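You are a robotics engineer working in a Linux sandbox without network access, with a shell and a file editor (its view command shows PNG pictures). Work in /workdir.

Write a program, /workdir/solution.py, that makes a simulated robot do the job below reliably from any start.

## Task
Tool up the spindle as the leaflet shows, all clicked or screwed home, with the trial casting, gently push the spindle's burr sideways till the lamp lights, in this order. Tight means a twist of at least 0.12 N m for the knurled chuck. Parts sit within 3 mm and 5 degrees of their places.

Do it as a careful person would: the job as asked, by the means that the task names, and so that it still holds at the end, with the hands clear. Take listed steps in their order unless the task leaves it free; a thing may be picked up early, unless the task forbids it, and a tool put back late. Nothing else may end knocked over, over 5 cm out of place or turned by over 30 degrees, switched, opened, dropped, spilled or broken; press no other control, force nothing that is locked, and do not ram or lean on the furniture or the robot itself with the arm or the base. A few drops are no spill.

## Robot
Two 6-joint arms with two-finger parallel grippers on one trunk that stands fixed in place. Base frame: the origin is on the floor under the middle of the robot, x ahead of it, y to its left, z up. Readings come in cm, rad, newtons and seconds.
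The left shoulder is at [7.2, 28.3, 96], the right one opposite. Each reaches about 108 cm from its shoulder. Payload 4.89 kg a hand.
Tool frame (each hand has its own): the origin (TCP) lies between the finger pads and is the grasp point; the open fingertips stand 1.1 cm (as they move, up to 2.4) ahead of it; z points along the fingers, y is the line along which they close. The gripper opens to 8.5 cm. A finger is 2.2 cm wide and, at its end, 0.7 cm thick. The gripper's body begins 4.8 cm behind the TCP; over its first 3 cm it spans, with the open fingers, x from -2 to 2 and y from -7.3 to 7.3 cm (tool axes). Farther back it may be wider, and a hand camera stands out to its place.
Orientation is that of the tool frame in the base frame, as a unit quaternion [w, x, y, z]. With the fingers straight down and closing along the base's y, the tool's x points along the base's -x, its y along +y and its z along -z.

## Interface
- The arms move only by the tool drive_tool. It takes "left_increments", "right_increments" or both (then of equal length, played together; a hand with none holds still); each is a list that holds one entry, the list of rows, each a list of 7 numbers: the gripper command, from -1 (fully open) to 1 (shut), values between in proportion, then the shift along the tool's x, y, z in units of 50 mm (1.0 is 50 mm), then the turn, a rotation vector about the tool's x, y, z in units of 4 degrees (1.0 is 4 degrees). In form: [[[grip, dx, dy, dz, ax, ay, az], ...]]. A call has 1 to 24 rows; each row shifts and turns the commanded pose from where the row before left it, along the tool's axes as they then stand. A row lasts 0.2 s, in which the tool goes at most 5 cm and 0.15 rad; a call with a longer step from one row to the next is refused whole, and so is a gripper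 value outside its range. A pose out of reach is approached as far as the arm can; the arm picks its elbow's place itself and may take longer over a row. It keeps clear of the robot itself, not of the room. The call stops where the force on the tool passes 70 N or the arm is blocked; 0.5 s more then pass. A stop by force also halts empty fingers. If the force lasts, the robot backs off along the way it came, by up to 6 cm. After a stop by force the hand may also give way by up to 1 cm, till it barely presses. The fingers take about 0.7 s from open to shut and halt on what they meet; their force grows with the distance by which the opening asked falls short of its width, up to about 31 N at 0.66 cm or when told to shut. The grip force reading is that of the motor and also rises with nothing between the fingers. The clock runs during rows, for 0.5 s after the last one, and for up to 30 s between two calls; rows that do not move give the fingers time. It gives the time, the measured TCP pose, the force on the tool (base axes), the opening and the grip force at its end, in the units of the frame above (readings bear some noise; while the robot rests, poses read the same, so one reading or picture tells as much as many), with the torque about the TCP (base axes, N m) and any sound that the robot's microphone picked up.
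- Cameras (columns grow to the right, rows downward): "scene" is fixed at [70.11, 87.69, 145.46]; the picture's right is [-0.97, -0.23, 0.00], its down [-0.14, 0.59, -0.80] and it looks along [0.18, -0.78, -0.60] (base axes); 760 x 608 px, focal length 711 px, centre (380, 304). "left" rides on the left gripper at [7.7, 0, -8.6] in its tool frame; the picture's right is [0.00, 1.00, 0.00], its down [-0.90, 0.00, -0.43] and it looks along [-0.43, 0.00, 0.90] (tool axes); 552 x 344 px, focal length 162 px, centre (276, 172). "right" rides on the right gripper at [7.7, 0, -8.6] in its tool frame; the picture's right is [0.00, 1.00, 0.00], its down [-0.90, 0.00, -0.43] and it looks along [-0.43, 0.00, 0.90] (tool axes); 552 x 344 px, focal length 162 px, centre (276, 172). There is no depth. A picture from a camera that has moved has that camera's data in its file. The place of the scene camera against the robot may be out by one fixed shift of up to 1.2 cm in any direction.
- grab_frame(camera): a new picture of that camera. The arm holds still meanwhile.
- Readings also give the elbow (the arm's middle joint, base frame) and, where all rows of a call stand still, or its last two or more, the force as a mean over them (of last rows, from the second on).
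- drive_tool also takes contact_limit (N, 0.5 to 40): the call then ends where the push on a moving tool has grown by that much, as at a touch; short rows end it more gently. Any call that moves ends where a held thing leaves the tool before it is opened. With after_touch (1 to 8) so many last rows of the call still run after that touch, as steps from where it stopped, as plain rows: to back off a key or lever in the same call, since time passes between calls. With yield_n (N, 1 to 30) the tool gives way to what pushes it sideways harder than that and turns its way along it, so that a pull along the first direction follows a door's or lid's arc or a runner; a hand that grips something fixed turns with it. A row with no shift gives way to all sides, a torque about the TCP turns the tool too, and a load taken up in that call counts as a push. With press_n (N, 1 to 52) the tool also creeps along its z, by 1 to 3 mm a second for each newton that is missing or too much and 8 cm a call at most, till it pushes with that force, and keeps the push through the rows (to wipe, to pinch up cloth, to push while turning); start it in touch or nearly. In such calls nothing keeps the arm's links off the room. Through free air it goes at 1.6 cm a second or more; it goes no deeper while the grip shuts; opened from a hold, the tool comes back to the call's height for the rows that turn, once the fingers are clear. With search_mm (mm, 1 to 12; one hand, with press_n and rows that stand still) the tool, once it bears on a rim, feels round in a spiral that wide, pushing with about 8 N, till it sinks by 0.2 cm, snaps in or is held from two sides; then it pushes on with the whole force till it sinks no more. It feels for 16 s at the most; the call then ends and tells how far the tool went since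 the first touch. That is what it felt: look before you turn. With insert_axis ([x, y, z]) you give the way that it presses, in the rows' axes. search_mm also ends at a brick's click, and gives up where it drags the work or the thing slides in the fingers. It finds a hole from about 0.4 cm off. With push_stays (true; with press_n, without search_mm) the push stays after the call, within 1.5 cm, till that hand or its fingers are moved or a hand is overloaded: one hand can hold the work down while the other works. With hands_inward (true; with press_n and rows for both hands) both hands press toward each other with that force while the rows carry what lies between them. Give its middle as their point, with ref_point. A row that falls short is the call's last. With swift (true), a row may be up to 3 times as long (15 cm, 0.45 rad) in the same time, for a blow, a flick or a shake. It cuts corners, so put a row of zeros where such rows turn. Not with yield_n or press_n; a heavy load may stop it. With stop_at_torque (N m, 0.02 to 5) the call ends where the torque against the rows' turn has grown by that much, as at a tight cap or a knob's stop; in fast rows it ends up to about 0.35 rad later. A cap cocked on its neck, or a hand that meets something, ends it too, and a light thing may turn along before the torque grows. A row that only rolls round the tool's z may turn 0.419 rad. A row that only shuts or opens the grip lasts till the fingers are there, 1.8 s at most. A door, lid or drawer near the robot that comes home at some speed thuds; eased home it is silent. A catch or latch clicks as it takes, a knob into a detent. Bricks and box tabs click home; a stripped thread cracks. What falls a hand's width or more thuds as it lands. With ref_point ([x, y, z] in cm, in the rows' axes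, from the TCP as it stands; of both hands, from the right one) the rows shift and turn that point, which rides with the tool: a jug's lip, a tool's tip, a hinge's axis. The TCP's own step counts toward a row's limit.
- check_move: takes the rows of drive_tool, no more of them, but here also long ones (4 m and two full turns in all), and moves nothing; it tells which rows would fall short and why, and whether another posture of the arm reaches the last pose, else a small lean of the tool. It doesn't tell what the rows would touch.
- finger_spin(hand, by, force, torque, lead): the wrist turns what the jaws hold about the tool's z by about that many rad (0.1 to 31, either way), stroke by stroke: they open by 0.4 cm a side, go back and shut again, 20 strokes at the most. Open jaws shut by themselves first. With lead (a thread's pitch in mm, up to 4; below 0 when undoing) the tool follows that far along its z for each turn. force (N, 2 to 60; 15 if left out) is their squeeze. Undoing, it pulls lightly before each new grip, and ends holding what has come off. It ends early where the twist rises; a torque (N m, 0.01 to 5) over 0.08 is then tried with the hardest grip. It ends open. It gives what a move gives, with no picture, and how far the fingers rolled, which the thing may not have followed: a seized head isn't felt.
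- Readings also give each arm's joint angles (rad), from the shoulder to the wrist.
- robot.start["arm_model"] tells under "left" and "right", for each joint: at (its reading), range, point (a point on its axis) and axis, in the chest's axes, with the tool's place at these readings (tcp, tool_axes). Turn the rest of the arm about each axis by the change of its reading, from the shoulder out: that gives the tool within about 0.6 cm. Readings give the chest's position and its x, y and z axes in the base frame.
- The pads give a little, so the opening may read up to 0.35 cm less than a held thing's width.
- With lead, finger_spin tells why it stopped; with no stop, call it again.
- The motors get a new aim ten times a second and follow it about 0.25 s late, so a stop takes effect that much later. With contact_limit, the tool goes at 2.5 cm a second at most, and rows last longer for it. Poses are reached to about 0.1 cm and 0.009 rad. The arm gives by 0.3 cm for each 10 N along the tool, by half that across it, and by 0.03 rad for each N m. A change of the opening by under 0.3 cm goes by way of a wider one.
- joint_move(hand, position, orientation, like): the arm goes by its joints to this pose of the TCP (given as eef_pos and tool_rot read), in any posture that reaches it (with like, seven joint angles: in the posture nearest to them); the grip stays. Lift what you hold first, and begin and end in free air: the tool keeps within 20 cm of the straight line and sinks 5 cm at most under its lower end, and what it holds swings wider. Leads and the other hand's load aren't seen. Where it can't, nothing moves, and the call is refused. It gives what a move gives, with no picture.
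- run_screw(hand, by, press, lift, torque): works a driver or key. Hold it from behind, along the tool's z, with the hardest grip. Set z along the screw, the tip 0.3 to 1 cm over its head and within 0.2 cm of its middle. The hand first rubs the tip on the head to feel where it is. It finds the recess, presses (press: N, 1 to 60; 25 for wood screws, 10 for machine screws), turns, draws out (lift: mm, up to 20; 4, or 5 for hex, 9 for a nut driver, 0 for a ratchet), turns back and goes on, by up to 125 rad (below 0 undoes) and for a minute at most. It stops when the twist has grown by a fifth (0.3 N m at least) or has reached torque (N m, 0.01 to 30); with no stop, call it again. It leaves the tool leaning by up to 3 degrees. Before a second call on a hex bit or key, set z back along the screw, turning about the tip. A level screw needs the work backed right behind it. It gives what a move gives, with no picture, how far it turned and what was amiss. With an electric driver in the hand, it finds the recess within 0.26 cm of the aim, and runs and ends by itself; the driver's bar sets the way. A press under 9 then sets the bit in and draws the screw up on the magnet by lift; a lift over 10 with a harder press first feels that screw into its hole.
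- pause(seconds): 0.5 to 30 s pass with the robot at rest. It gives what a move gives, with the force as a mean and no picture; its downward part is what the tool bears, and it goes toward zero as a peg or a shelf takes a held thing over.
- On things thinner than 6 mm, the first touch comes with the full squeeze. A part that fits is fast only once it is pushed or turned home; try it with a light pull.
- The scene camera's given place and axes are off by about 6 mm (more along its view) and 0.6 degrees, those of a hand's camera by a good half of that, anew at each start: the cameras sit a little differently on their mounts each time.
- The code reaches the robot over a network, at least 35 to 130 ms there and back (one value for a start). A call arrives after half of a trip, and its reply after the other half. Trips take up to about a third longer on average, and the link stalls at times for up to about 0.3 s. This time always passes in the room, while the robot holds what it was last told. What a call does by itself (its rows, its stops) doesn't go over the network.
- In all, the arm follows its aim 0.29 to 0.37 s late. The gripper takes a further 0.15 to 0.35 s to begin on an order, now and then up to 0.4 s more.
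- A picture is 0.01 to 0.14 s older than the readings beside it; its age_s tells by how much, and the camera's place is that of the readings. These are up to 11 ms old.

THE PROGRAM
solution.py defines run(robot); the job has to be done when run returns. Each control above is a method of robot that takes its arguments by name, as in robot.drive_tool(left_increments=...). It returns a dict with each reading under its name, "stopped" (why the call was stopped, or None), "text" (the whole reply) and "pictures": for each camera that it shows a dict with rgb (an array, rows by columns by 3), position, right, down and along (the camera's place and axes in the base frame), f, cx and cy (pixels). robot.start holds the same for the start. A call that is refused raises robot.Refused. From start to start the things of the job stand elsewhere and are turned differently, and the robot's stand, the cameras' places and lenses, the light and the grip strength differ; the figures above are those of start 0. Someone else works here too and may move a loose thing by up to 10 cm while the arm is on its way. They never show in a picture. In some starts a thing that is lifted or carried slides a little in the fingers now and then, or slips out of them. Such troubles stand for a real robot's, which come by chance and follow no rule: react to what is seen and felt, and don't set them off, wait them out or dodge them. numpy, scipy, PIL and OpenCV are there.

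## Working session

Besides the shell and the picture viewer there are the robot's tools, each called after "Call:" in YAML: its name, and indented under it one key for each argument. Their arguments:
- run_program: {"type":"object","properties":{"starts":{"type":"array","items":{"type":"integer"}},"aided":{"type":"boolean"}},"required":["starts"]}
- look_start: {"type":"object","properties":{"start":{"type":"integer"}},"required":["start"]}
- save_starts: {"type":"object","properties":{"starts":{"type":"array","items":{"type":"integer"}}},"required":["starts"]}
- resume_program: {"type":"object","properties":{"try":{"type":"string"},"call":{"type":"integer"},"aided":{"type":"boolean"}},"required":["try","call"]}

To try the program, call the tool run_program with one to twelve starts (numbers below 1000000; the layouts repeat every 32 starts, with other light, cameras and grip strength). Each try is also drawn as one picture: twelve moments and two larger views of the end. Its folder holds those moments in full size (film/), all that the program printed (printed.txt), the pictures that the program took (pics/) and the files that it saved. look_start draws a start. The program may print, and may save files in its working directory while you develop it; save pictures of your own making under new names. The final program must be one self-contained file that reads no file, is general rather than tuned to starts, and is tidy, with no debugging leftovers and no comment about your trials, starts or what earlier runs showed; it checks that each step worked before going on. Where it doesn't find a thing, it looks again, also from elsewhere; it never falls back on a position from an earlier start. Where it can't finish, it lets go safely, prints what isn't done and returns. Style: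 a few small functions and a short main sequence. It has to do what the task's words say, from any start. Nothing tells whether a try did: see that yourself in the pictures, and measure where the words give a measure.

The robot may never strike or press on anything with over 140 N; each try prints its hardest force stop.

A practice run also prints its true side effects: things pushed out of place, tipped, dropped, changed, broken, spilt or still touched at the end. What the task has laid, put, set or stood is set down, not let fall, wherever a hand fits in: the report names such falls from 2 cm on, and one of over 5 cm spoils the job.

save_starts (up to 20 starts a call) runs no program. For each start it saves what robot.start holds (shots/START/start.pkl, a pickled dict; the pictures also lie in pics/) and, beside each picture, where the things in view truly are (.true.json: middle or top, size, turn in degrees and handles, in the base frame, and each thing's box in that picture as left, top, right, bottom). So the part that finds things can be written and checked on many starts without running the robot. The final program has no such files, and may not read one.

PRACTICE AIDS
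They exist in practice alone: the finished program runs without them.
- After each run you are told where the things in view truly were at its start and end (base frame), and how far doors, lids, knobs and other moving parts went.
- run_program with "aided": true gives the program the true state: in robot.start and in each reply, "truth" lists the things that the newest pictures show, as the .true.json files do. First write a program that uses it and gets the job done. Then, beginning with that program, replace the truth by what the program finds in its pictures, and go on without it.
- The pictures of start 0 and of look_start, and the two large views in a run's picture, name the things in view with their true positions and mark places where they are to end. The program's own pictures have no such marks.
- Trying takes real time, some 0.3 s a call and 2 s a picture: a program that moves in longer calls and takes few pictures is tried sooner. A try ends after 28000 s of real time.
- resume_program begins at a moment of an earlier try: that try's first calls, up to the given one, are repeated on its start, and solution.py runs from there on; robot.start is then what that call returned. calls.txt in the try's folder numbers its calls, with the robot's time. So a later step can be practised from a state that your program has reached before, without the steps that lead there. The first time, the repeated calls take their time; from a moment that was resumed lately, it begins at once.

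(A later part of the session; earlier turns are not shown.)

```bash
cd /workdir && cat src/f_bench.py src/g_job.py
```

```text
# ---------------------------------------------------------------- moving about the bench

LENS = np.array([7.7, 0, -8.6])
# Points to look at, which between them cover each arm's half of the bench.
SCAN = {"right": [(74, -4), (73, -22), (73, -38), (96, -38), (96, -15)],
        "left": [(96, 10), (96, 32), (75, 34), (74, 16)]}


class Bench:
    """The two arms, and what is known of the things within their reach."""

    def __init__(self, robot):
        self.arms = [Arm(robot, "right"), Arm(robot, "left")]
        self.things, self.places, self.views, self.area = {}, {}, [], None
        self.loose, self.screwed, self.last_click = ["boot", "ring", "chuck", "burr", "casting"], 0.0, None
        self.shifts = cycle([0 * UP, *(7 * level(np.arange(0, 1000, 137)))])

    def under(self, point):
        """The point of the bench top or of the spindle's plate that lies under this one."""
        on_plate = (np.abs(self.things["spindle"].local(point)[:2]) < [11, 7]).all()
        return np.r_[point[:2], BENCH_TOP + 1.4 * on_plate]

    def clearance(self, arm, pose, opening, handled=()):
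        """The least gap between the arm and the room; below zero if the pose is out of reach.

        The fingers and their load may touch the handled things, and the fingertips the bench top.
        """
        tool = pose.frame
        elbow, end, inner, outer, _, excess = arm.links(tool)
        if excess > arm.allowed_excess:
            return -1.0
        tips, fingers, body = hand_spheres(opening)
        near = np.vstack([tips, fingers] + ([spheres(BULK[arm.load.name], arm.load.frame)] if arm.load else []))
        hand = np.vstack([near, body])
        centres = np.vstack([tool.at(hand[:, :3]), outer, inner, (inner + end) / 2, np.linspace(end, elbow, 5)])
        radii = np.r_[hand[:, 3], 6.5, 6.5, 6, 7.5, [5.5] * 4]
        gaps = [(centres[:, 2] - radii)[len(tips):] - BENCH_TOP + 0.5]
        for name, frame in self.things.items():
            gaps.append((distance(BULK[name], frame.local(centres)) - radii)[len(near) * (name in handled):])
        return np.concatenate(gaps).min()

    def route(self, arm, start, goal):
        """Poses that lead up and across to above the goal, as low and as straight as is free; None if none do."""
        heights = np.arange(max(min(start.p[2], goal.p[2]), BENCH_TOP + 10), 117, 3)
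        wound = arm.roll_between(start, goal) > 180
        for margin, long_way, pull, height in product((2, 0.8), (wound, not wound), (0, 12, 24), heights):
            high = [pose.at_height(max(height, pose.p[2])) for pose in (start, goal)]
            first, last = arm.above(start, height), arm.above(goal, height)
            near = [pose.shifted(pull * unit((arm.base - pose.p) * [1, 1, 0])) for pose in high]
            near = [pose._replace(tilt=0) if long_way else pose for pose in near]
            across = line(first, near[0]) + line(*near, long_way) + line(near[1], last)
            if all(self.clearance(arm, pose, arm.opening) > margin for pose in across[::-1]):
                return line(start, first) + across
        return None

    def kept_low(self, arm, poses, goal):
        """The same way at a carrying pace: as low over the bench as there is room, and high only at the spindle."""
        low, high = sorted([arm.frame.p[2], goal.p[2]])
        heights = []
        for pose in poses:
            tries = np.arange(high if np.linalg.norm((pose.p - arm.spindle.p)[:2]) < 14 else low, 117)
            free = (z for z in tries if self.clearance(arm, pose.at_height(z), arm.opening) > 2)
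            heights.append(next(free, pose.p[2]))
        poses = [arm.pose, *map(Pose.at_height, poses, ndimage.maximum_filter1d(heights, 3))]
        return [pose for start, end in zip(poses, poses[1:]) for pose in line(start, end, step=2.1)]

    def travel(self, arm, goal):
        """Take the arm to this pose, with the other arm out of the way."""
        for other in self.arms:
            if other is not arm and np.linalg.norm(other.frame.p - other.rest.p) > 3:
                self.move(other, other.rest)
        self.move(arm, goal)

    def move(self, arm, goal):
        """Take the arm to this pose by a free way, coming down on it with care."""
        poses = self.route(arm, arm.pose, goal)
        if poses is None:
            raise Trouble(f"the {arm.side} arm has no free way")
        if arm.load:
            poses = self.kept_low(arm, poses, goal)
        arm.follow(poses)
        if not arm.stopped and poses[-1].p[2] > goal.p[2] + 0.5:
            arm.follow(line(arm.pose, poses[-1]) + line(poses[-1], goal), contact_limit=8)
        if arm.stopped or np.linalg.norm(arm.frame.p - goal.p) > 2:
            raise Trouble(f"the {arm.side} arm did not arrive ({arm.stopped})")

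    def viewpoint(self, arm, point, heading, ahead, aside, heights, tilts):
        """The first free pose whose camera has the point so far ahead of it and to its left; None if none is."""
        below = point - ahead * level(heading) - aside * level(heading + 90)
        for height, tilt in product(heights, tilts):
            pose = Pose(np.zeros(3), heading, tilt)
            pose = pose.shifted(below + height * UP - pose.frame.at(LENS))
            if self.clearance(arm, pose, 0) > 3:
                return pose
        return None

    def view_from(self, arm, poses):
        """Take a picture from the first of these poses to which there is a way."""
        for pose in filter(None, poses):
            if self.route(arm, arm.pose, pose):
                self.travel(arm, pose)
                self.views.append(arm.look())
                return


def first_look(bench, shift):
    """Find the big things from high above, looking again from elsewhere while one is missing."""
    for arm in bench.arms[::-1]:
        arm.follow(line(arm.pose, arm.rest))
    for x, aside in ((76, 5), (72, 17), (72, -7)):
        for arm in bench.arms:
            for y in (-28, -2):
                arm.follow(line(arm.pose, Pose(np.array([x, y * arm.inward + aside + shift[1], 107]), 180, -12)))
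                bench.views.append(arm.look())
            arm.follow(line(arm.pose, arm.rest))
        bench.area, bench.things = bench_area(bench.views), {}
        for name in ("spindle", "casting", "leaflet"):
            for frame in spots(name, bench.views, bench.area, bench.things)[:1]:
                bench.things[name] = frame
        if len(bench.things) == 3:
            break
    if "spindle" not in bench.things:
        raise Trouble("the spindle was not found")


def circle_spindle(bench, arm):
    """Look at the spindle from sides as far apart as the arm's reach allows, and calibrate its camera on it."""
    foot = bench.things["spindle"].p
    outward = bearing(foot - arm.base)
    for turn, ahead, aside in ((-35, 8, 3), (-35, 2, -8), (-90, 5, 6), (90, 5, -6), (35, 2, 8), (35, 8, -3)):
        headings = nearest_to(outward + turn)
        poses = (bench.viewpoint(arm, foot, heading, ahead, aside, (31, 35), (35, 45)) for heading in headings)
        bench.view_from(arm, poses)
    spindle, share = calibrate(arm, [view for view in bench.views if view.arm is arm], bench.things["spindle"])
    if share < 0.35:
        raise Trouble("the spindle does not show clearly")
    arm.spindle = bench.things["spindle"] = spindle


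def scan(bench, arm, shift):
    """Look down on the arm's half of the bench, from as near and with as little turning as may be."""
    def cost(pose):
        return arm.roll_between(arm.pose, pose) + 18 * pose.p[2] + 3 * pose.tilt

    for x, y in SCAN[arm.side]:
        point = [x, y, BENCH_TOP] + shift
        poses = [bench.viewpoint(arm, point, heading, 4, 0, (26, 32, 38), (20, 35, 50)) for heading in HEADINGS]
        bench.view_from(arm, sorted(filter(None, poses), key=cost))


def place_things(bench, names):
    """Find these things in the latest views; one that does not show counts as being where it was last seen."""
    known = {name: frame for name, frame in bench.things.items() if name not in names}
    for name in (name for name in PATTERNS if name in names):
        roughs = [spot._replace(p=bench.under(spot.p)) for spot in spots(name, bench.views, bench.area, known)]
        share, frame = locate(name, bench.views, roughs)
        if share > 0.42:
            known[name] = frame
    bench.things.update(known)


def look_around(bench):
    """Find the loose things, each time from other places; at first, the spindle and the other big things too."""
    bench.views, shift = [], next(bench.shifts)
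    at_first = any(arm.spindle is None for arm in bench.arms)
    if at_first:
        first_look(bench, shift)
    distant = len(bench.views)
    for arm in bench.arms:
        if at_first:
            circle_spindle(bench, arm)
        scan(bench, arm, shift)
    del bench.views[:distant]
    place_things(bench, bench.loose + ([] if "block" in bench.things else ["block"]))


# ---------------------------------------------------------------- picking things up

# How a thing is held: its width there, the heights over its foot of the grip and of the pads' lowest corner, and the
# leans of the hand against its axis, best first. The casting is held by its boss.
BOSS = 5.0
Grip = namedtuple("Grip", "width height floor leans")
GRIPS = {
    "boot": Grip(5.15, 0.7, 0.17, (45, 37, -45, -65, -75)),
    "ring": Grip(5.8, 0.62, 0.17, (45, 37, -45)),
    "chuck": Grip(1.86, 2.3, 1.5, (45, 35, 25, 55, 65, 75, -45, -60, -75, -90)),
    "burr": Grip(1.62, 3.95, 2.35, (10, 0, 20, 45, 60, 75, -20, -45, -60, -75, -90)),
    "casting": Grip(4.1, 2.9, 1.8, (0, 10, 20, -10, -20, 30)),
}
# Heights of a part's foot on the spindle: free over it, where it first meets it, and where it is put.
OVER = {"boot": 22, "ring": 22, "chuck": 22, "burr": 24}
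ENTRY = {"boot": 18.9, "ring": 13.1, "chuck": 18.9, "burr": 21.1}
SEAT = {"boot": 9.9, "ring": 9.9, "chuck": 18.5, "burr": 19.3}
# In the spindle's frame: the middles of the seated chuck's knurl, of the seated burr's ball and of the lamp.
KNURL, BALL, LAMP = 20.6 * UP, 23.3 * UP, np.array([7.4, -0.8, 3.6])
Load = namedtuple("Load", "name frame")
Grasp = namedtuple("Grasp", "heading lean depth slack")


def off_floor(bench, pose, opening):
    """The pose, raised as far as keeps the fingertips off what lies under them."""
    tips = pose.frame.at([[x, 0, finger_reach(opening)] for x in (-1.1, 1.1)])
    return pose.shifted(max(0, *(bench.under(tip)[2] + 0.15 - tip[2] for tip in tips)) * UP)


def grip_pose(bench, name, frame, grasp):
    """The pose that has the thing as deep in the pads as its shape and the bench top allow."""
    grip, axis = GRIPS[name], frame.axes[:, 2]
    tilt = wrap(grasp.lean - np.degrees(np.arctan2(axis @ level(grasp.heading), axis[2])))
    pose = Pose(frame.at([BOSS * (name == "casting"), 0, grip.height]), grasp.heading, tilt)
    room, slant = grip.height - grip.floor, np.abs(level(grasp.lean)[:2])
    from_tip, from_side = np.maximum(room * slant, min(1.1, room / slant.sum()))
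    inward = [np.sign(grasp.lean) * (1.1 - from_side), 0, min(from_tip, grasp.depth) - finger_reach(grip.width)]
    return off_floor(bench, pose.shifted(pose.frame.axes @ inward), grip.width)


def holding(held, foot, heading):
    """The pose that holds a thing upright with its foot at this point."""
    pose = Pose(foot, heading, np.degrees(np.arctan2(held.axes[0, 2], -held.axes[2, 2])))
    return pose.shifted(-pose.frame.axes @ held.p)


def fitting_heading(bench, arm, load, start):
    """The heading at which the arm, coming from this pose, best puts the part on the spindle; None if there is none."""
    feet = arm.spindle.at(np.outer([SEAT[load.name], OVER[load.name] + 7], UP))
    for heading in nearest_to(start.heading):
        poses = (holding(load.frame, foot, heading + swing) for foot in feet for swing in (-8, 8))
        if all(bench.clearance(arm, pose, 7, ["spindle", *SEAT]) > 1 and arm.roll_between(start, pose) < 200
               for pose in poses):
            return heading
    return None


def grip_headings(name, frame):
    """The headings from which the jaws close square on the thing."""
    if name == "casting":
        return [bearing(frame.axes[:, 0]) + side for side in (-90, 90)]
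    if abs(frame.axes[2, 2]) < 0.97:
        return [bearing(frame.axes[:, 2]) + side for side in (0, 180)]
    return HEADINGS


def room_above(bench, arm, pose, opening, name):
    """The hand's least gap to other things as it comes down on this one."""
    return min(bench.clearance(arm, pose.shifted(lift * UP), opening, [name]) for lift in (0, 3, 6.5))


def free_grasps(bench, name, depth, slack):
    """The arms and grasps that touch nothing else, best first."""
    frame, options = bench.things[name], []
    for arm, (rank, lean), heading in product(bench.arms, enumerate(GRIPS[name].leans), grip_headings(name, frame)):
        grasp = Grasp(heading, lean, depth, slack)
        pose = grip_pose(bench, name, frame, grasp)
        gap = room_above(bench, arm, pose, GRIPS[name].width + slack, name)
        if gap > 0.05:
            strain = np.linalg.norm(pose.p - arm.base) / 30 + abs(wrap(heading - bearing(pose.p - arm.base))) / 200
            options.append((0.3 * rank + 1.5 / min(gap, 2.5) + strain, arm, grasp))
    return [option[1:] for option in sorted(options, key=lambda option: option[0])]


def placing(load, place):
    """The pose that has the load lying at this place."""
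    return pose_of(place.carry(load.frame.inverse()))


def best_grasp(bench, name):
    """The best arm and grasp that can both fetch the thing and bring it where it belongs; None if there is none."""
    frame = bench.things[name]
    for depth, slack in ((2, 1.8), (0.7, 1.4), (0.35, 1.0)):
        for arm, grasp in free_grasps(bench, name, depth, slack):
            pose = grip_pose(bench, name, frame, grasp)
            load = Load(name, pose.frame.relative(frame))
            if name == "casting":
                fits = room_above(bench, arm, placing(load, bench.places.get(name, frame)), 5, name) > 0
            else:
                fits = fitting_heading(bench, arm, load, pose) is not None
            if fits and bench.route(arm, arm.pose, pose.shifted(6 * UP)):
                return arm, grasp
    return None


def holds(arm):
    """Whether the load is still in the fingers; where the boot or the ring was, they may have shut on the spindle."""
    return arm.load is not None and arm.opening > (2.3 if arm.load.name in ("boot", "ring") else 0.3)


def check_grip(arm):
    if abs(arm.opening - GRIPS[arm.load.name].width) > 0.45:
        raise Trouble(f"the {arm.load.name} is not in the fingers as it should be")


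def lower(arm, pose):
    """Go to a pose near things, stopping at a touch."""
    arm.follow(line(arm.pose, pose, step=0.5), contact_limit=4)
    if arm.stopped:
        raise Trouble(f"the {arm.side} hand touched something")


def rise(arm, height):
    """Go straight up to this height over the bench."""
    arm.follow(line(arm.pose, arm.above(arm.pose, BENCH_TOP + height), step=2))


def pick(bench, name):
    """Take the thing off the bench, looking at it on the way down, and tell which arm holds it."""
    if name not in bench.things:
        raise Trouble(f"the {name} was not found")
    choice = best_grasp(bench, name)
    if choice is None:
        if name != "casting":
            nudge(bench, name)
        raise Trouble(f"no hand can take the {name} as it lies")
    arm, grasp = choice
    bench.travel(arm, grip_pose(bench, name, bench.things[name], grasp).shifted(6 * UP))
    arm.jaws(GRIPS[name].width + grasp.slack)
    frame = bench.things.pop(name)
    for height in (3, 0.6, 0):
        share, frame = refined(name, [arm.look()], frame, ON_BENCH, (6, 3, 2))
        if share < 0.35:
            raise Trouble(f"the {name} is not where it was")
        grasp = grasp._replace(heading=nearest_to(grasp.heading, grip_headings(name, frame))[0])
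        pose = grip_pose(bench, name, frame, grasp).shifted(height * UP)
        if height:
            lower(arm, pose)
    arm.settle(pose)
    if name != "casting" or name not in bench.places:
        bench.places[name] = frame
    arm.jaws(0)
    arm.load = Load(name, arm.frame.relative(frame))
    check_grip(arm)
    arm.follow(line(arm.pose, arm.pose.shifted(4 * UP), step=2.1))
    check_grip(arm)
    inspect_load(arm)
    return arm


def inspect_load(arm):
    """See how the thing sits in the fingers: where it was gripped, unless it has clearly slid."""
    name, views, frame = arm.load.name, [arm.look()], arm.frame.carry(arm.load.frame)
    axes = standing(frame.p, arm.pose.heading).axes
    kept = refined(name, views, frame, np.array([0.1, 0.1, 0, 0.03 * (name == "burr"), 0, 0]), (4, 2, 2), axes)
    slid = refined(name, views, frame, np.array([0.4, 0.1, 0.4, 0.05, 0.15, 0.02]), (10, 6, 3, 2), axes)
    arm.load = Load(name, arm.frame.relative((slid if slid.share > kept.share + 0.25 else kept).frame))


def creep(arm, force, way=-UP, **how):
    """Press the held thing this way till it clicks or goes no further."""
    before, arm.clicked = -np.inf, False
    while not arm.clicked and arm.frame.p @ way > before + 0.1 and not arm.stopped:
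        before = arm.frame.p @ way
        arm.press(force, way, 10, **how)


def let_go(arm):
    arm.load = None
    arm.jaws(arm.opening + 1.8)


def set_down(bench, arm):
    """Put the held thing where it was taken from, and let go once the bench bears it."""
    name, place = arm.load.name, bench.places[arm.load.name]
    lifted = np.linalg.norm(arm.frame.p - placing(arm.load, place).p) > 1
    if lifted:
        bench.travel(arm, placing(arm.load, place).shifted(5 * UP))
    if lifted and holds(arm):
        inspect_load(arm)
        arm.follow(line(arm.pose, placing(arm.load, place).shifted(1.5 * UP), step=0.5), contact_limit=3)
        arm.hold_still()
        for force in (3, 14) if name == "casting" else (2,):
            creep(arm, force)
    if not holds(arm):
        raise Trouble(f"the {name} has left the hand")
    bench.things[name] = place
    let_go(arm)
    rise(arm, 14)


def stroke(bench, name, way, turn, tilt, aside):
    """The poses in which the shut fingertips come down behind a part and push it this way."""
    frame = bench.things[name]
    middle = frame.at(MIDDLE[name] * UP)
    around = shape(name, frame) - middle
    lane = around[np.abs(around @ level(way + 90) - aside) < 2]
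    behind = (lane @ level(way)).min() - 1.8 - 2 * np.sin(np.radians(tilt)) * (turn == 180)
    pose = Pose(bench.under(middle) + aside * level(way + 90), way + turn, tilt)
    pose = pose.shifted(-pose.frame.axes[:, 2] * finger_reach(0) + (0.25 + 1.1 * np.sin(np.radians(tilt))) * UP)
    start, end = (pose.shifted(along * level(way)) for along in (behind, behind + 9))
    return [start.shifted(6.5 * UP), start.shifted(3 * UP), start, *line(start, end, step=1.5)]


def openness(bench, name, point):
    """How well a part at this point is clear of other things and of the bench's edge, and within reach."""
    gap = min(distance(BULK[other], frame.local(point)) for other, frame in bench.things.items() if other != name)
    edge = np.linalg.norm(MAP[~bench.area] - point, axis=1).min()
    reach = min(np.linalg.norm(point - arm.base) for arm in bench.arms)
    return min(gap, 7) + min(edge, 14) - max(reach - 82, 0) / 2


def nudge(bench, name):
    """Push a part that no hand can take as it lies out into the open."""
    middle, axis = bench.things[name].at(MIDDLE[name] * UP), bench.things[name].axes[:, 2]
    others = [(BULK[other], frame) for other, frame in bench.things.items() if other != name]
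    tracks = {way: middle + np.outer(range(8), level(way)) for way in HEADINGS}
    gaps = {way: np.min([distance(bulk, frame.local(tracks[way])) for bulk, frame in others], axis=0) for way in tracks}
    ways = [way for way in HEADINGS if gaps[way].min() > min(gaps[way][0], 1.5) - 0.25]
    ways.sort(key=lambda way: abs(axis @ level(way)) - openness(bench, name, middle + 7 * level(way)))
    for way, tilt, turn, aside, arm in product(ways, (0, 25, 50), (90, -90, 0, 180), (0, 0.7, -0.7), bench.arms):
        poses = stroke(bench, name, way, turn, tilt, aside)
        free = all(bench.clearance(arm, pose, 0, [name]) > 0.12 for pose in poses)
        if free and bench.route(arm, arm.pose, poses[0]):
            bench.travel(arm, poses[0])
            arm.jaws(0)
            arm.settle(poses[1])
            lower(arm, poses[2])
            lower(arm, poses[-1])
            return


# ---------------------------------------------------------------- the steps of the job

def foot_height(arm):
    return arm.frame.carry(arm.load.frame).p[2] - BENCH_TOP


def centre_ring(arm, heading):
    """Feel for the spindle's nose with the held ring's front and back, to learn where the ring sits in the fingers."""
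    around, touches = holding(arm.load.frame, arm.spindle.at(15 * UP), heading), []
    lower(arm, around)
    for way in (level(heading), -level(heading)):
        arm.settle(around.shifted(0.9 * way))
        creep(arm, 2, way)
        touches.append(arm.frame.p - around.p)
    ring = arm.frame.carry(arm.load.frame)
    slid = -np.mean(touches, axis=0) @ level(heading) * level(heading)
    arm.load = Load("ring", arm.frame.relative(Frame(ring.p + slid, ring.axes)))


def touch_down(arm, heading, offset, **how):
    """Let the held part down on the spindle, so far off its axis, and tell how low its foot gets."""
    clear = ENTRY[arm.load.name] + 1.5
    for _ in range(20):
        if foot_height(arm) < clear:
            arm.press(4, UP, 6)
    for height in (clear + 0.4, clear):
        arm.settle(holding(arm.load.frame, arm.spindle.at(height * UP) + offset, heading))
    check_grip(arm)
    if arm.popped:
        raise Trouble("a part has come loose on the spindle")
    creep(arm, 4, **how)
    check_grip(arm)
    return foot_height(arm)


def feel_around(heading):
    """Where to try a part: on the spindle's axis first, then a little to each side."""
    near, far = 0.22 * level(heading + np.arange(0, 360, 60)), 0.45 * level(heading + np.array([0, 180]))
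    return [0 * UP, *near, *far, 0 * UP]


def click_home(arm, heading):
    """Let the held part down on the spindle and press it till it clicks."""
    name = arm.load.name
    how, offsets = ({}, feel_around(heading)) if name == "burr" else ({"yield_n": 1.5}, feel_around(heading)[:3])
    if name == "ring":
        centre_ring(arm, heading)
    for offset in offsets:
        if touch_down(arm, heading, offset, **how) < ENTRY[name] - 0.5:
            for force in (7, 10):
                if not arm.clicked:
                    creep(arm, force, **how)
        if arm.clicked:
            return
    raise Trouble(f"the {name} did not click home")


def seat_on_thread(arm, heading):
    """Feel the rim of the thread with the held chuck, then find where the chuck sinks in below that."""
    rim = touch_down(arm, heading, 0.45 * level(heading + 90))
    for offset in feel_around(heading):
        height = touch_down(arm, heading, offset)
        if height < rim - 0.25:
            return
        rim = max(rim, height)
    raise Trouble("the chuck did not find its thread")


def put_on(bench, name):
    """Take a part to the spindle, seat it and let go."""
    arm = pick(bench, name)
    heading = fitting_heading(bench, arm, arm.load, arm.pose)
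    if heading is None:
        raise Trouble(f"the {name} cannot be brought to the spindle as it is held")
    bench.travel(arm, holding(arm.load.frame, arm.spindle.at(OVER[name] * UP), heading))
    check_grip(arm)
    if name == "chuck":
        seat_on_thread(arm, heading)
    else:
        click_home(arm, heading)
        bench.last_click = arm, arm.load, arm.pose
    let_go(arm)
    rise(arm, 29)
    bench.loose.remove(name)
    bench.things[name] = standing(arm.spindle.at(SEAT[name] * UP))


def press_again(bench):
    """Take hold of the part that clicked last, just as it was let go, and press it home once more."""
    arm, load, pose = bench.last_click
    empty_hands(bench)
    bench.travel(arm, pose.at_height(BENCH_TOP + 29))
    arm.jaws(GRIPS[load.name].width + 1.8)
    lower(arm, pose.shifted(0.5 * UP))
    arm.settle(pose.shifted(0.1 * UP))
    arm.jaws(0)
    there = abs(arm.opening - GRIPS[load.name].width) < 0.45
    if there:
        creep(arm, 10, yield_n=1.5)
    let_go(arm)
    rise(arm, 29)
    if not there:
        raise Trouble(f"the {load.name} has left its seat")
    for arm in bench.arms:
        arm.popped = False


def screw_on(bench, name):
    """Seat the chuck, take it from above by its knurl and turn it tight."""
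    if name in bench.loose:
        put_on(bench, name)
    options = [(arm, Pose(arm.spindle.at(KNURL), heading, 0)) for arm in bench.arms for heading in HEADINGS]
    options = [(arm, pose) for arm, pose in options if bench.clearance(arm, pose.shifted(6 * UP), 4.5) > 1]
    arm, pose = min(options, key=lambda o: np.linalg.norm(o[1].p - o[0].base) + abs(wrap(o[1].heading - 180)) / 20)
    bench.travel(arm, pose.shifted(6 * UP))
    arm.jaws(4.2)
    arm.settle(pose.shifted(3 * UP))
    arm.settle(pose)
    arm.jaws(0)
    seated = arm.opening > 2.15
    for _ in range(3 * seated):
        reply = arm.call("finger_spin", hand=arm.side, by=20, force=15, torque=0.18, lead=1.25)
        bench.screwed += reply["fingers rolled"]
        if arm.stopped:
            break
    tight = "twist" in str(arm.stopped) and bench.screwed > 12
    arm.jaws(4.2)
    rise(arm, 29)
    if not seated:
        bench.loose.append(name)
        del bench.things[name]
    if not tight:
        raise Trouble("the chuck did not screw home")


def lamp_is_lit(arm):
    """Whether the lamp is both bright and green."""
    view = arm.look()
    pixels = view.project(arm.spindle.at(LAMP + circles(*((r / 10, 0) for r in range(1, 10)))))
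    return np.percentile(sample(view.green, pixels) * (sample(view.dark, pixels) < 0.2), 97) > 0.06


def pushing(arm, heading, gap):
    """The pose that has the held casting's long edge this far short of the burr's ball."""
    pose = holding(arm.load.frame, np.zeros(3), heading)
    boss = pose.frame.carry(arm.load.frame).at([BOSS, 0, 0.6])
    return pose.shifted(arm.spindle.at(BALL) - (5.8 + gap) * level(heading) - boss)


def push_burr(bench, name):
    """Push the burr sideways with the casting's edge, towards the lamp, until that lights."""
    arm = pick(bench, name)
    for heading in nearest_to(bearing(arm.spindle.axes[:, 0])):
        ready = pushing(arm, heading, 5)
        if bench.clearance(arm, ready, 4) > 2.2 and bench.route(arm, arm.pose, ready):
            break
    bench.travel(arm, ready)
    check_grip(arm)
    inspect_load(arm)
    lower(arm, pushing(arm, heading, 0.8))
    for force in (4, 4, 5, 7):
        arm.press(force, level(heading), 12)
        if (lit := lamp_is_lit(arm)) or not holds(arm):
            break
    arm.follow(line(arm.pose, pushing(arm, heading, 5), step=1))
    if not lit:
        raise Trouble("the lamp did not light")


def put_back(bench, name):
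    """See that the casting lies where it was taken from."""
    for arm in bench.arms:
        if arm.load:
            return set_down(bench, arm)
    if name in bench.things:
        shift, turn = bench.places[name].relative(bench.things[name])
        if np.linalg.norm(shift) < 2.5 and turn[0, 0] > 0.96 and turn[2, 2] > 0.96:
            return None
    return set_down(bench, pick(bench, name))


def empty_hands(bench):
    """Put down whatever is held, and lift the hands clear."""
    for arm in bench.arms:
        arm.hold_still()
        if holds(arm):
            set_down(bench, arm)
        elif arm.load:
            let_go(arm)
        rise(arm, 29)
        arm.jaws(0)


def insist(bench, step, name):
    """Do a step; after any trouble, empty the hands, look around and begin it anew."""
    for attempt in range(ATTEMPTS):
        try:
            if attempt:
                empty_hands(bench)
            if attempt or not bench.things:
                look_around(bench)
            if bench.last_click and any(arm.popped for arm in bench.arms):
                press_again(bench)
            return step(bench, name)
        except Trouble:
            if attempt == ATTEMPTS - 1:
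                raise


def run(robot):
    """Do the steps in the leaflet's order, then take the hands clear."""
    bench = Bench(robot)
    to_do = [("click the boot home", put_on, "boot"),
             ("click the ring home", put_on, "ring"),
             ("screw the chuck tight", screw_on, "chuck"),
             ("click the burr home", put_on, "burr"),
             ("push the burr till the lamp lights", push_burr, "casting"),
             ("put the casting back", put_back, "casting")]
    try:
        while to_do:
            insist(bench, *to_do[0][1:])
            del to_do[0]
    except Trouble as trouble:
        print(f"Not done, because {trouble}: {', '.join(words for words, *_ in to_do)}.")
    with suppress(Trouble):
        empty_hands(bench)
        for arm in bench.arms:
            bench.move(arm, arm.rest)
```

```bash
cd /workdir && cat src/c_view.py src/d_find.py src/e_fit.py
```

```text
# ---------------------------------------------------------------- pictures

def sample(image, pixels):
    """The image's values at these pixels, interpolated."""
    flat = pixels.reshape(-1, pixels.shape[-2], 2).astype(np.float32)
    return cv2.remap(image, flat, None, cv2.INTER_LINEAR).reshape(pixels.shape[:-1] + image.shape[2:])


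def grid(low, high, cell):
    """Evenly spaced points at the bench top's height."""
    x, y = np.meshgrid(*(np.arange(a, b, cell) for a, b in zip(low, high)), indexing="ij")
    return np.dstack([x, y, np.full_like(x, BENCH_TOP)])


class View:
    """A picture from a hand's camera, as colour features relative to the bench top; free masks out the fingers."""

    def __init__(self, arm, picture):
        axes = np.column_stack([picture[key] for key in ("right", "down", "along")])
        self.arm, self.tool, self.given = arm, arm.frame, Frame(np.array(picture["position"]), axes)
        self.f, self.centre = picture["f"], np.array([picture["cx"], picture["cy"]]) - 0.5
        rgb = picture["rgb"].astype(np.float32) + 4
        self.free = self.without(np.ones(rgb.shape[:2], np.float32), finger_prisms(arm.opening), arm.frame, 3)
        if arm.bench_colour is None:
            pixels = self.project(grid([70, -40], [110, 45], 1.0))
            arm.bench_colour = np.median(sample(rgb, pixels)[sample(self.free, pixels) > 0.9], axis=0)
        red, green, blue = cv2.GaussianBlur(rgb / arm.bench_colour, (0, 0), 0.6).transpose(2, 0, 1)
        grey = (red + green + blue) / 3
        self.dark, self.black = np.maximum(1 - grey, 0), -np.log(grey) / 4
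        self.cool = np.clip((blue - red) / (blue + red) / 0.15, -0.3, 1.3)
        self.pale = np.clip(self.cool, 0, 0.6) * np.clip(2.4 - 4 * self.dark, 0, 1) / 0.6
        self.green, self.warm = green - (red + blue) / 2, -self.cool

    def project(self, points, mount=None):
        local = self.given.nudged(self.arm.mount if mount is None else mount).local(points)
        return self.centre + self.f * local[..., :2] / np.maximum(local[..., 2:], 0.5)

    def shows(self, point):
        return sample(self.free, self.project(point + 1.5 * level(np.arange(0, 360, 60)))).min() > 0.9

    def without(self, mask, prisms, frame, margin):
        """The mask less the pixels that these prisms cover."""
        mask = mask.copy()
        for prism in prisms:
            hull = cv2.convexHull(self.project(frame.at(corners(prism))).round().astype(np.int32))
            cv2.fillConvexPoly(mask, hull, 0)
            cv2.polylines(mask, [hull], True, 0, 2 * margin)
        return mask


# ---------------------------------------------------------------- finding things on the bench

CELL = 0.25
MAP = grid([56, -64], [126, 70], CELL)

# How each thing looks from above: a colour feature, the heights and headings to try, the least score, and
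# patches (weight, x, y, half length, half width, radius) painted over one another.
Pattern = namedtuple("Pattern", "feature heights headings least patches")
PATTERNS = {
    "spindle": Pattern("pale", [1.2], range(0, 360, 4), 0.4,
                       [(-1, 0, 0, 11, 7, 2), (1, 0, 0, 11, 7, 0), (-2, 0, 0, 0, 0, 3), (-3, 7.3, -1, 2, 1.2, 0)]),
    "casting": Pattern("pale", [1.5], range(0, 360, 4), 0.4,
                       [(-1, 0, 0, 7.5, 4, 2.5), (1, 1.1, 0, 6.4, 4, 1), (1, -6, 3.1, 1.5, 0.9, 1),
                        (-3, -2.55, 2, 2, 0, 0.7), (-3, -2.55, -2, 2, 0, 0.7)]),
    "leaflet": Pattern("cool", [0.2], range(-60, 61, 3), 0.2, [(-1, -10, 0, 3, 24, 0), (1, -4.7, 0, 5, 21, 0)]),
    "boot": Pattern("dark", [1.5], [0], 0.35, [(-1, 0, 0, 0, 0, 4), (0, 0, 0, 0, 0, 2.8), (1, 0, 0, 0, 0, 2.3)]),
    "block": Pattern("pale", [1.8], range(0, 180, 4), 0.3, [(-1, 0, 0, 6.5, 2, 1.5), (1, 0, 0, 6.5, 2, 0)]),
    "ring": Pattern("cool", [0.7], [0], 0.12, [(-1, 0, 0, 0, 0, 4), (1, 0, 0, 0, 0, 3.05), (-1, 0, 0, 0, 0, 2.5)]),
    "chuck": Pattern("dark", [1.3, 2.6], [0], 0.3, [(-1, 0, 0, 0, 0, 2.8), (0, 0, 0, 0, 0, 1.7), (1, 0, 0, 0, 0, 1.2)]),
    "burr": Pattern("dark", [0.8, 1.8, 2.9, 3.95], [0], 0.2,
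                    [(-1, 0, 0, 0, 0, 1.6), (0, 0, 0, 0, 0, 1.0), (1, 0, 0, 0, 0, 0.75)]),
}


def blend(views, masks, feature, points):
    """A colour feature at these points, over all views that show them; near and steep views count most."""
    total, weight = 0, 0.05
    for view, mask in zip(views, masks):
        pixels, way = view.project(points), view.given.p - points
        share = sample(mask, pixels) * (25 * way[..., 2] / (way ** 2).sum(axis=-1)) ** 2
        total, weight = total + share * sample(getattr(view, feature), pixels), weight + share
    return total / weight


def bench_area(views):
    """The cells of the map that lie on the bench top."""
    cool = blend(views, [view.free for view in views], "cool", MAP)
    labels, _ = ndimage.label(ndimage.binary_erosion((cool < 0.15) & (cool != 0), iterations=4))
    cells = np.argwhere(labels == np.bincount(labels[labels > 0]).argmax())[:, ::-1].astype(np.int32)
    return cv2.fillConvexPoly(np.zeros(MAP.shape[:2], np.uint8), cv2.convexHull(cells), 1) > 0


def kernel(patches, heading):
    """A pattern at this heading as a filter for the map."""
    half = np.ceil(max(np.hypot(abs(x) + a, abs(y) + b) + r for _, x, y, a, b, r in patches))
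    cells = standing([0, 0, BENCH_TOP], heading).local(grid([-half] * 2, [half + CELL / 2] * 2, CELL))
    weights = np.zeros(cells.shape[:2])
    for weight, *shape in patches:
        weights[distance(np.array([shape + [0, 0]]), cells) == 0] = weight
    return weights / np.where(weights > 0, weights[weights > 0].sum(), -weights[weights < 0].sum())


def spots(name, views, area, known):
    """The few places where the thing's pattern fits best among the pixels that no known thing explains."""
    pattern, masks = PATTERNS[name], [view.free for view in views]
    for other, frame in known.items():
        pale_base = pattern.feature == "dark" and other in ("spindle", "block")
        masks = [view.without(mask, BULK[other][int(pale_base):], frame, 1) for view, mask in zip(views, masks)]
    layers = [blend(views, masks, pattern.feature, MAP + height * UP) * area for height in pattern.heights]
    scores = np.array([np.max([cv2.filter2D(layer, -1, kernel(pattern.patches, heading)) for layer in layers], axis=0)
                       for heading in pattern.headings]) * ndimage.binary_erosion(area, iterations=4)
    found = []
    while scores.max() > pattern.least and len(found) < 4:
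        turn, *cell = np.unravel_index(scores.argmax(), scores.shape)
        found.append(standing(MAP[tuple(cell)], pattern.headings[turn]))
        scores[:, np.linalg.norm(MAP - found[-1].p, axis=2) < 2.5] = 0
    return found


# ---------------------------------------------------------------- fitting outlines to edges

def circles(*profile, x=0.0, y=0.0):
    """Points on level circles (radius, height) about (x, y)."""
    return np.vstack([[x, y, height] + radius * level(np.arange(0, 360, 10)) for radius, height in profile])


# Convex solids whose outlines show as a step in a colour feature, between two heights.
Solid = namedtuple("Solid", "points feature low high", defaults=[-1, 99])
SOLIDS = {
    "spindle": [Solid(np.array(list(product((-11, 11), (-7, 7), (0, 1.4)))), "cool", 1.39),
                Solid(circles((3.35, 1.4), (3.35, 2)), "dark", 1, 1.5),
                Solid(circles((2.9, 8.9), (2.9, 9.9)), "green", 9.89),
                Solid(circles((0.96, 11), (0.96, 17.9)), "dark", 12.5, 17.5)],
    "block": [Solid(np.array(list(product((-6.5, 6.5), (-2, 2), (0, 1.8)))), "cool", 1.79)],
    "casting": [Solid(circles((0.97, 4.6), x=5), "dark")] + [
        Solid(np.vstack([circles((0.66, 1.52), x=x, y=y) for x in (-4.7, -0.41)]), "dark") for y in (-2, 2)],
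    "boot": [Solid(circles((2.56, 0), (2.56, 1.4), (1.9, 2)), "dark"), Solid(circles((1.47, 2), (1.47, 3.2)), "dark")],
    "ring": [Solid(circles((2.98, 0.95)), "cool"), Solid(circles((2.55, 0.95)), "warm")],
    "chuck": [Solid(circles((1.19, 0), (1.19, 1.2)), "dark"), Solid(circles((0.92, 1.2), (0.92, 3.12)), "dark"),
              Solid(circles((0.35, 3.15)), "black")],
    "burr": [Solid(circles(*((0.75 * np.sin(a), 3.95 + 0.75 * np.cos(a)) for a in np.linspace(0, np.pi, 13))), "dark"),
             Solid(circles((0.27, 0), (0.27, 3.3)), "dark")],
}
Edges = namedtuple("Edges", "points normals pixels weights")


def outline(view, solid, frame):
    """Evenly spaced points of a solid's outline in its own frame, their pixels and their outward normals."""
    pixels = view.project(frame.at(solid.points)).astype(np.float32)
    ring = cv2.convexHull(pixels, returnPoints=False).ravel()
    ring = np.r_[ring, ring[0]]
    sides = np.diff(pixels[ring], axis=0)
    way = np.r_[0, np.linalg.norm(sides, axis=1).cumsum()]
    marks = np.linspace(0, way[-1], int(np.clip(way[-1] / 1.5, 12, 160)) + 1)[:-1] + 1e-3
    points = np.column_stack([np.interp(marks, way, column) for column in solid.points[ring].T])
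    return points, view.project(frame.at(points)), unit(sides[np.searchsorted(way, marks) - 1])[:, ::-1] * [1, -1]


def edges(view, solids, frame, reach):
    """The outline's points that are in sight, each with the best edge within reach of it in the picture."""
    outlines = [outline(view, solid, frame) for solid in solids]
    steps, found = np.arange(-reach - 1.5, reach + 1.6, 0.5), []
    for solid, (points, pixels, normals) in zip(solids, outlines):
        across = pixels[:, None] + steps[:, None] * normals[:, None]
        fall = -2 * np.gradient(sample(getattr(view, solid.feature), across), axis=1)
        peak = np.argmax((fall * (1 - 0.4 * (steps / steps[-1]) ** 2))[:, 3:-3], axis=1) + 3
        strength = fall[np.arange(len(peak)), peak]
        near = np.maximum(fall - strength[:, None] / 2, 0) * (np.abs(steps - steps[peak, None]) < 1.6)
        offset = (near * steps).sum(axis=1) / (near.sum(axis=1) + 1e-9)
        shown = sample(view.free, across[:, 3:-3]).min(axis=1) > 0.9
        shown &= (solid.low < points[:, 2]) & (points[:, 2] < solid.high)
        for other, (_, rim, outward) in zip(solids, outlines):
            if other is not solid and other.feature == solid.feature:
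                shown &= ((pixels[:, None] - rim) * outward).sum(axis=2).max(axis=1) > 0
        columns = points, normals, pixels + offset[:, None] * normals, np.clip(strength / 0.08, 0, 1)
        found.append([column[shown] for column in columns])
    return Edges(*map(np.concatenate, zip(*found)))


def fit(views, solids, place, leeway, reaches=(6, 3, 2)):
    """The steps, each within about its leeway, for which place(steps) -> (frame, camera mount) puts the outlines
    on the pictures' edges; and the share of the outlines that then lies on an edge."""
    def misses(scaled):
        frame, mount = place(scaled * leeway)
        return np.vstack([(view.project(frame.at(found.points), mount) - found.pixels) * found.normals
                          for view, found in zip(views, seen)]).sum(axis=1)

    def misfit(scaled):
        return np.r_[weights * 0.1 * reach * np.arcsinh(misses(scaled) / (0.1 * reach)), 0.4 * scaled]

    scaled = np.zeros(len(leeway))
    for reach in reaches:
        seen = [edges(view, solids, place(scaled * leeway)[0], reach) for view in views]
        weights = np.concatenate([found.weights for found in seen])
        scaled = least_squares(misfit, scaled, max_nfev=12).x
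    close = np.abs(misses(scaled)) < 0.8
    return scaled * leeway, (weights * close).sum() / (len(close) + 10)


# The height of a thing's middle, and the leans at which it may come to rest when it has fallen.
MIDDLE = {"block": 0, "casting": 0, "boot": 1.2, "ring": 0.55, "chuck": 1.4, "burr": 3.95}
LEANS = {"block": (), "casting": (12,), "boot": (115, 180), "ring": (20,), "chuck": (98, 180), "burr": (50, 83)}
# How far a fit may shift a thing along x, y and z, and turn it about them (rad).
ON_BENCH = np.array([0.5, 0.5, 0, 0, 0, 0.05])
LYING = np.array([0.5, 0.5, 0, 0, 0, 0.3])
PROPPED = np.array([0.5, 0.5, 0.5, 0.3, 0.3, 0.3])
Sighting = namedtuple("Sighting", "share frame")


def refined(name, views, frame, leeway, reaches=(4, 3, 2), axes=np.eye(3)):
    """Fit a thing to the views by shifting its middle along these axes and turning it about them."""
    def place(steps):
        middle, turn = frame.at(MIDDLE[name] * UP), turned(axes @ steps[3:])
        return Frame(middle + axes @ steps[:3] + turn @ (frame.p - middle), turn @ frame.axes), None

    steps, share = fit(views, SOLIDS[name], place, leeway, reaches)
    return Sighting(share, place(steps)[0])


def shape(name, frame):
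    """Points on the thing's outside."""
    pieces = map(corners, BULK[name]) if name == "casting" else (solid.points for solid in SOLIDS[name])
    return frame.at(np.vstack(list(pieces)))


def toppled(name, rough):
    """Ways in which the thing may lie or lean on a level face, with its middle over this rough place."""
    for lean, heading in product(LEANS[name], range(0, 360, 20)):
        axes = turned(np.radians(lean) * level(heading)) @ rough.axes
        lowest = shape(name, Frame(0 * UP, axes))[:, 2].min()
        if lean < 180 or heading == 0:
            yield Frame(rough.p - MIDDLE[name] * axes[:, 2] * [1, 1, 0] - lowest * UP, axes)


def locate(name, views, roughs):
    """The best sighting of a thing at any of these rough places, standing or else toppled."""
    def nearest(frame):
        showing = [view for view in views if view.shows(frame.at(MIDDLE[name] * UP))]
        return sorted(showing, key=lambda view: np.linalg.norm(view.given.p - frame.p))[:4]

    places = [(rough, nearest(rough)) for rough in roughs if nearest(rough)]
    found = [Sighting(0, None)] + [refined(name, near, rough, ON_BENCH) for rough, near in places]
    for rough, near in places:
        if max(share for share, _ in found) < 0.6:
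            tried = [refined(name, near, frame, LYING) for frame in toppled(name, rough)]
            for _, best in sorted(tried, key=lambda sighting: -sighting.share)[:3]:
                for leeway, doubt in ((LYING, 0.05), (PROPPED, 0.15)):
                    share, frame = refined(name, near, best, leeway)
                    leaning = frame.axes[2, 2] < 0.97 or name == "casting"
                    if leaning and shape(name, frame)[:, 2].min() > BENCH_TOP - 0.3:
                        found.append(Sighting(share - doubt, frame))
    return max(found, key=lambda sighting: sighting.share)


def calibrate(arm, views, spindle):
    """Find how the arm's camera sits on its mount, and the spindle's frame by this arm's readings."""
    def place(steps):
        return spindle.nudged([steps[6], steps[7], 0, 0, 0, steps[8]]), arm.mount + steps[:6]

    leeway = np.array([0.4] * 3 + [0.01] * 3 + [0.6, 0.6, 0.05])
    for reaches in ((6, 4), (3, 2), (2, 2)):
        steps, share = fit(views, SOLIDS["spindle"], place, leeway, reaches)
        spindle, arm.mount = place(steps)
    return spindle, share
```

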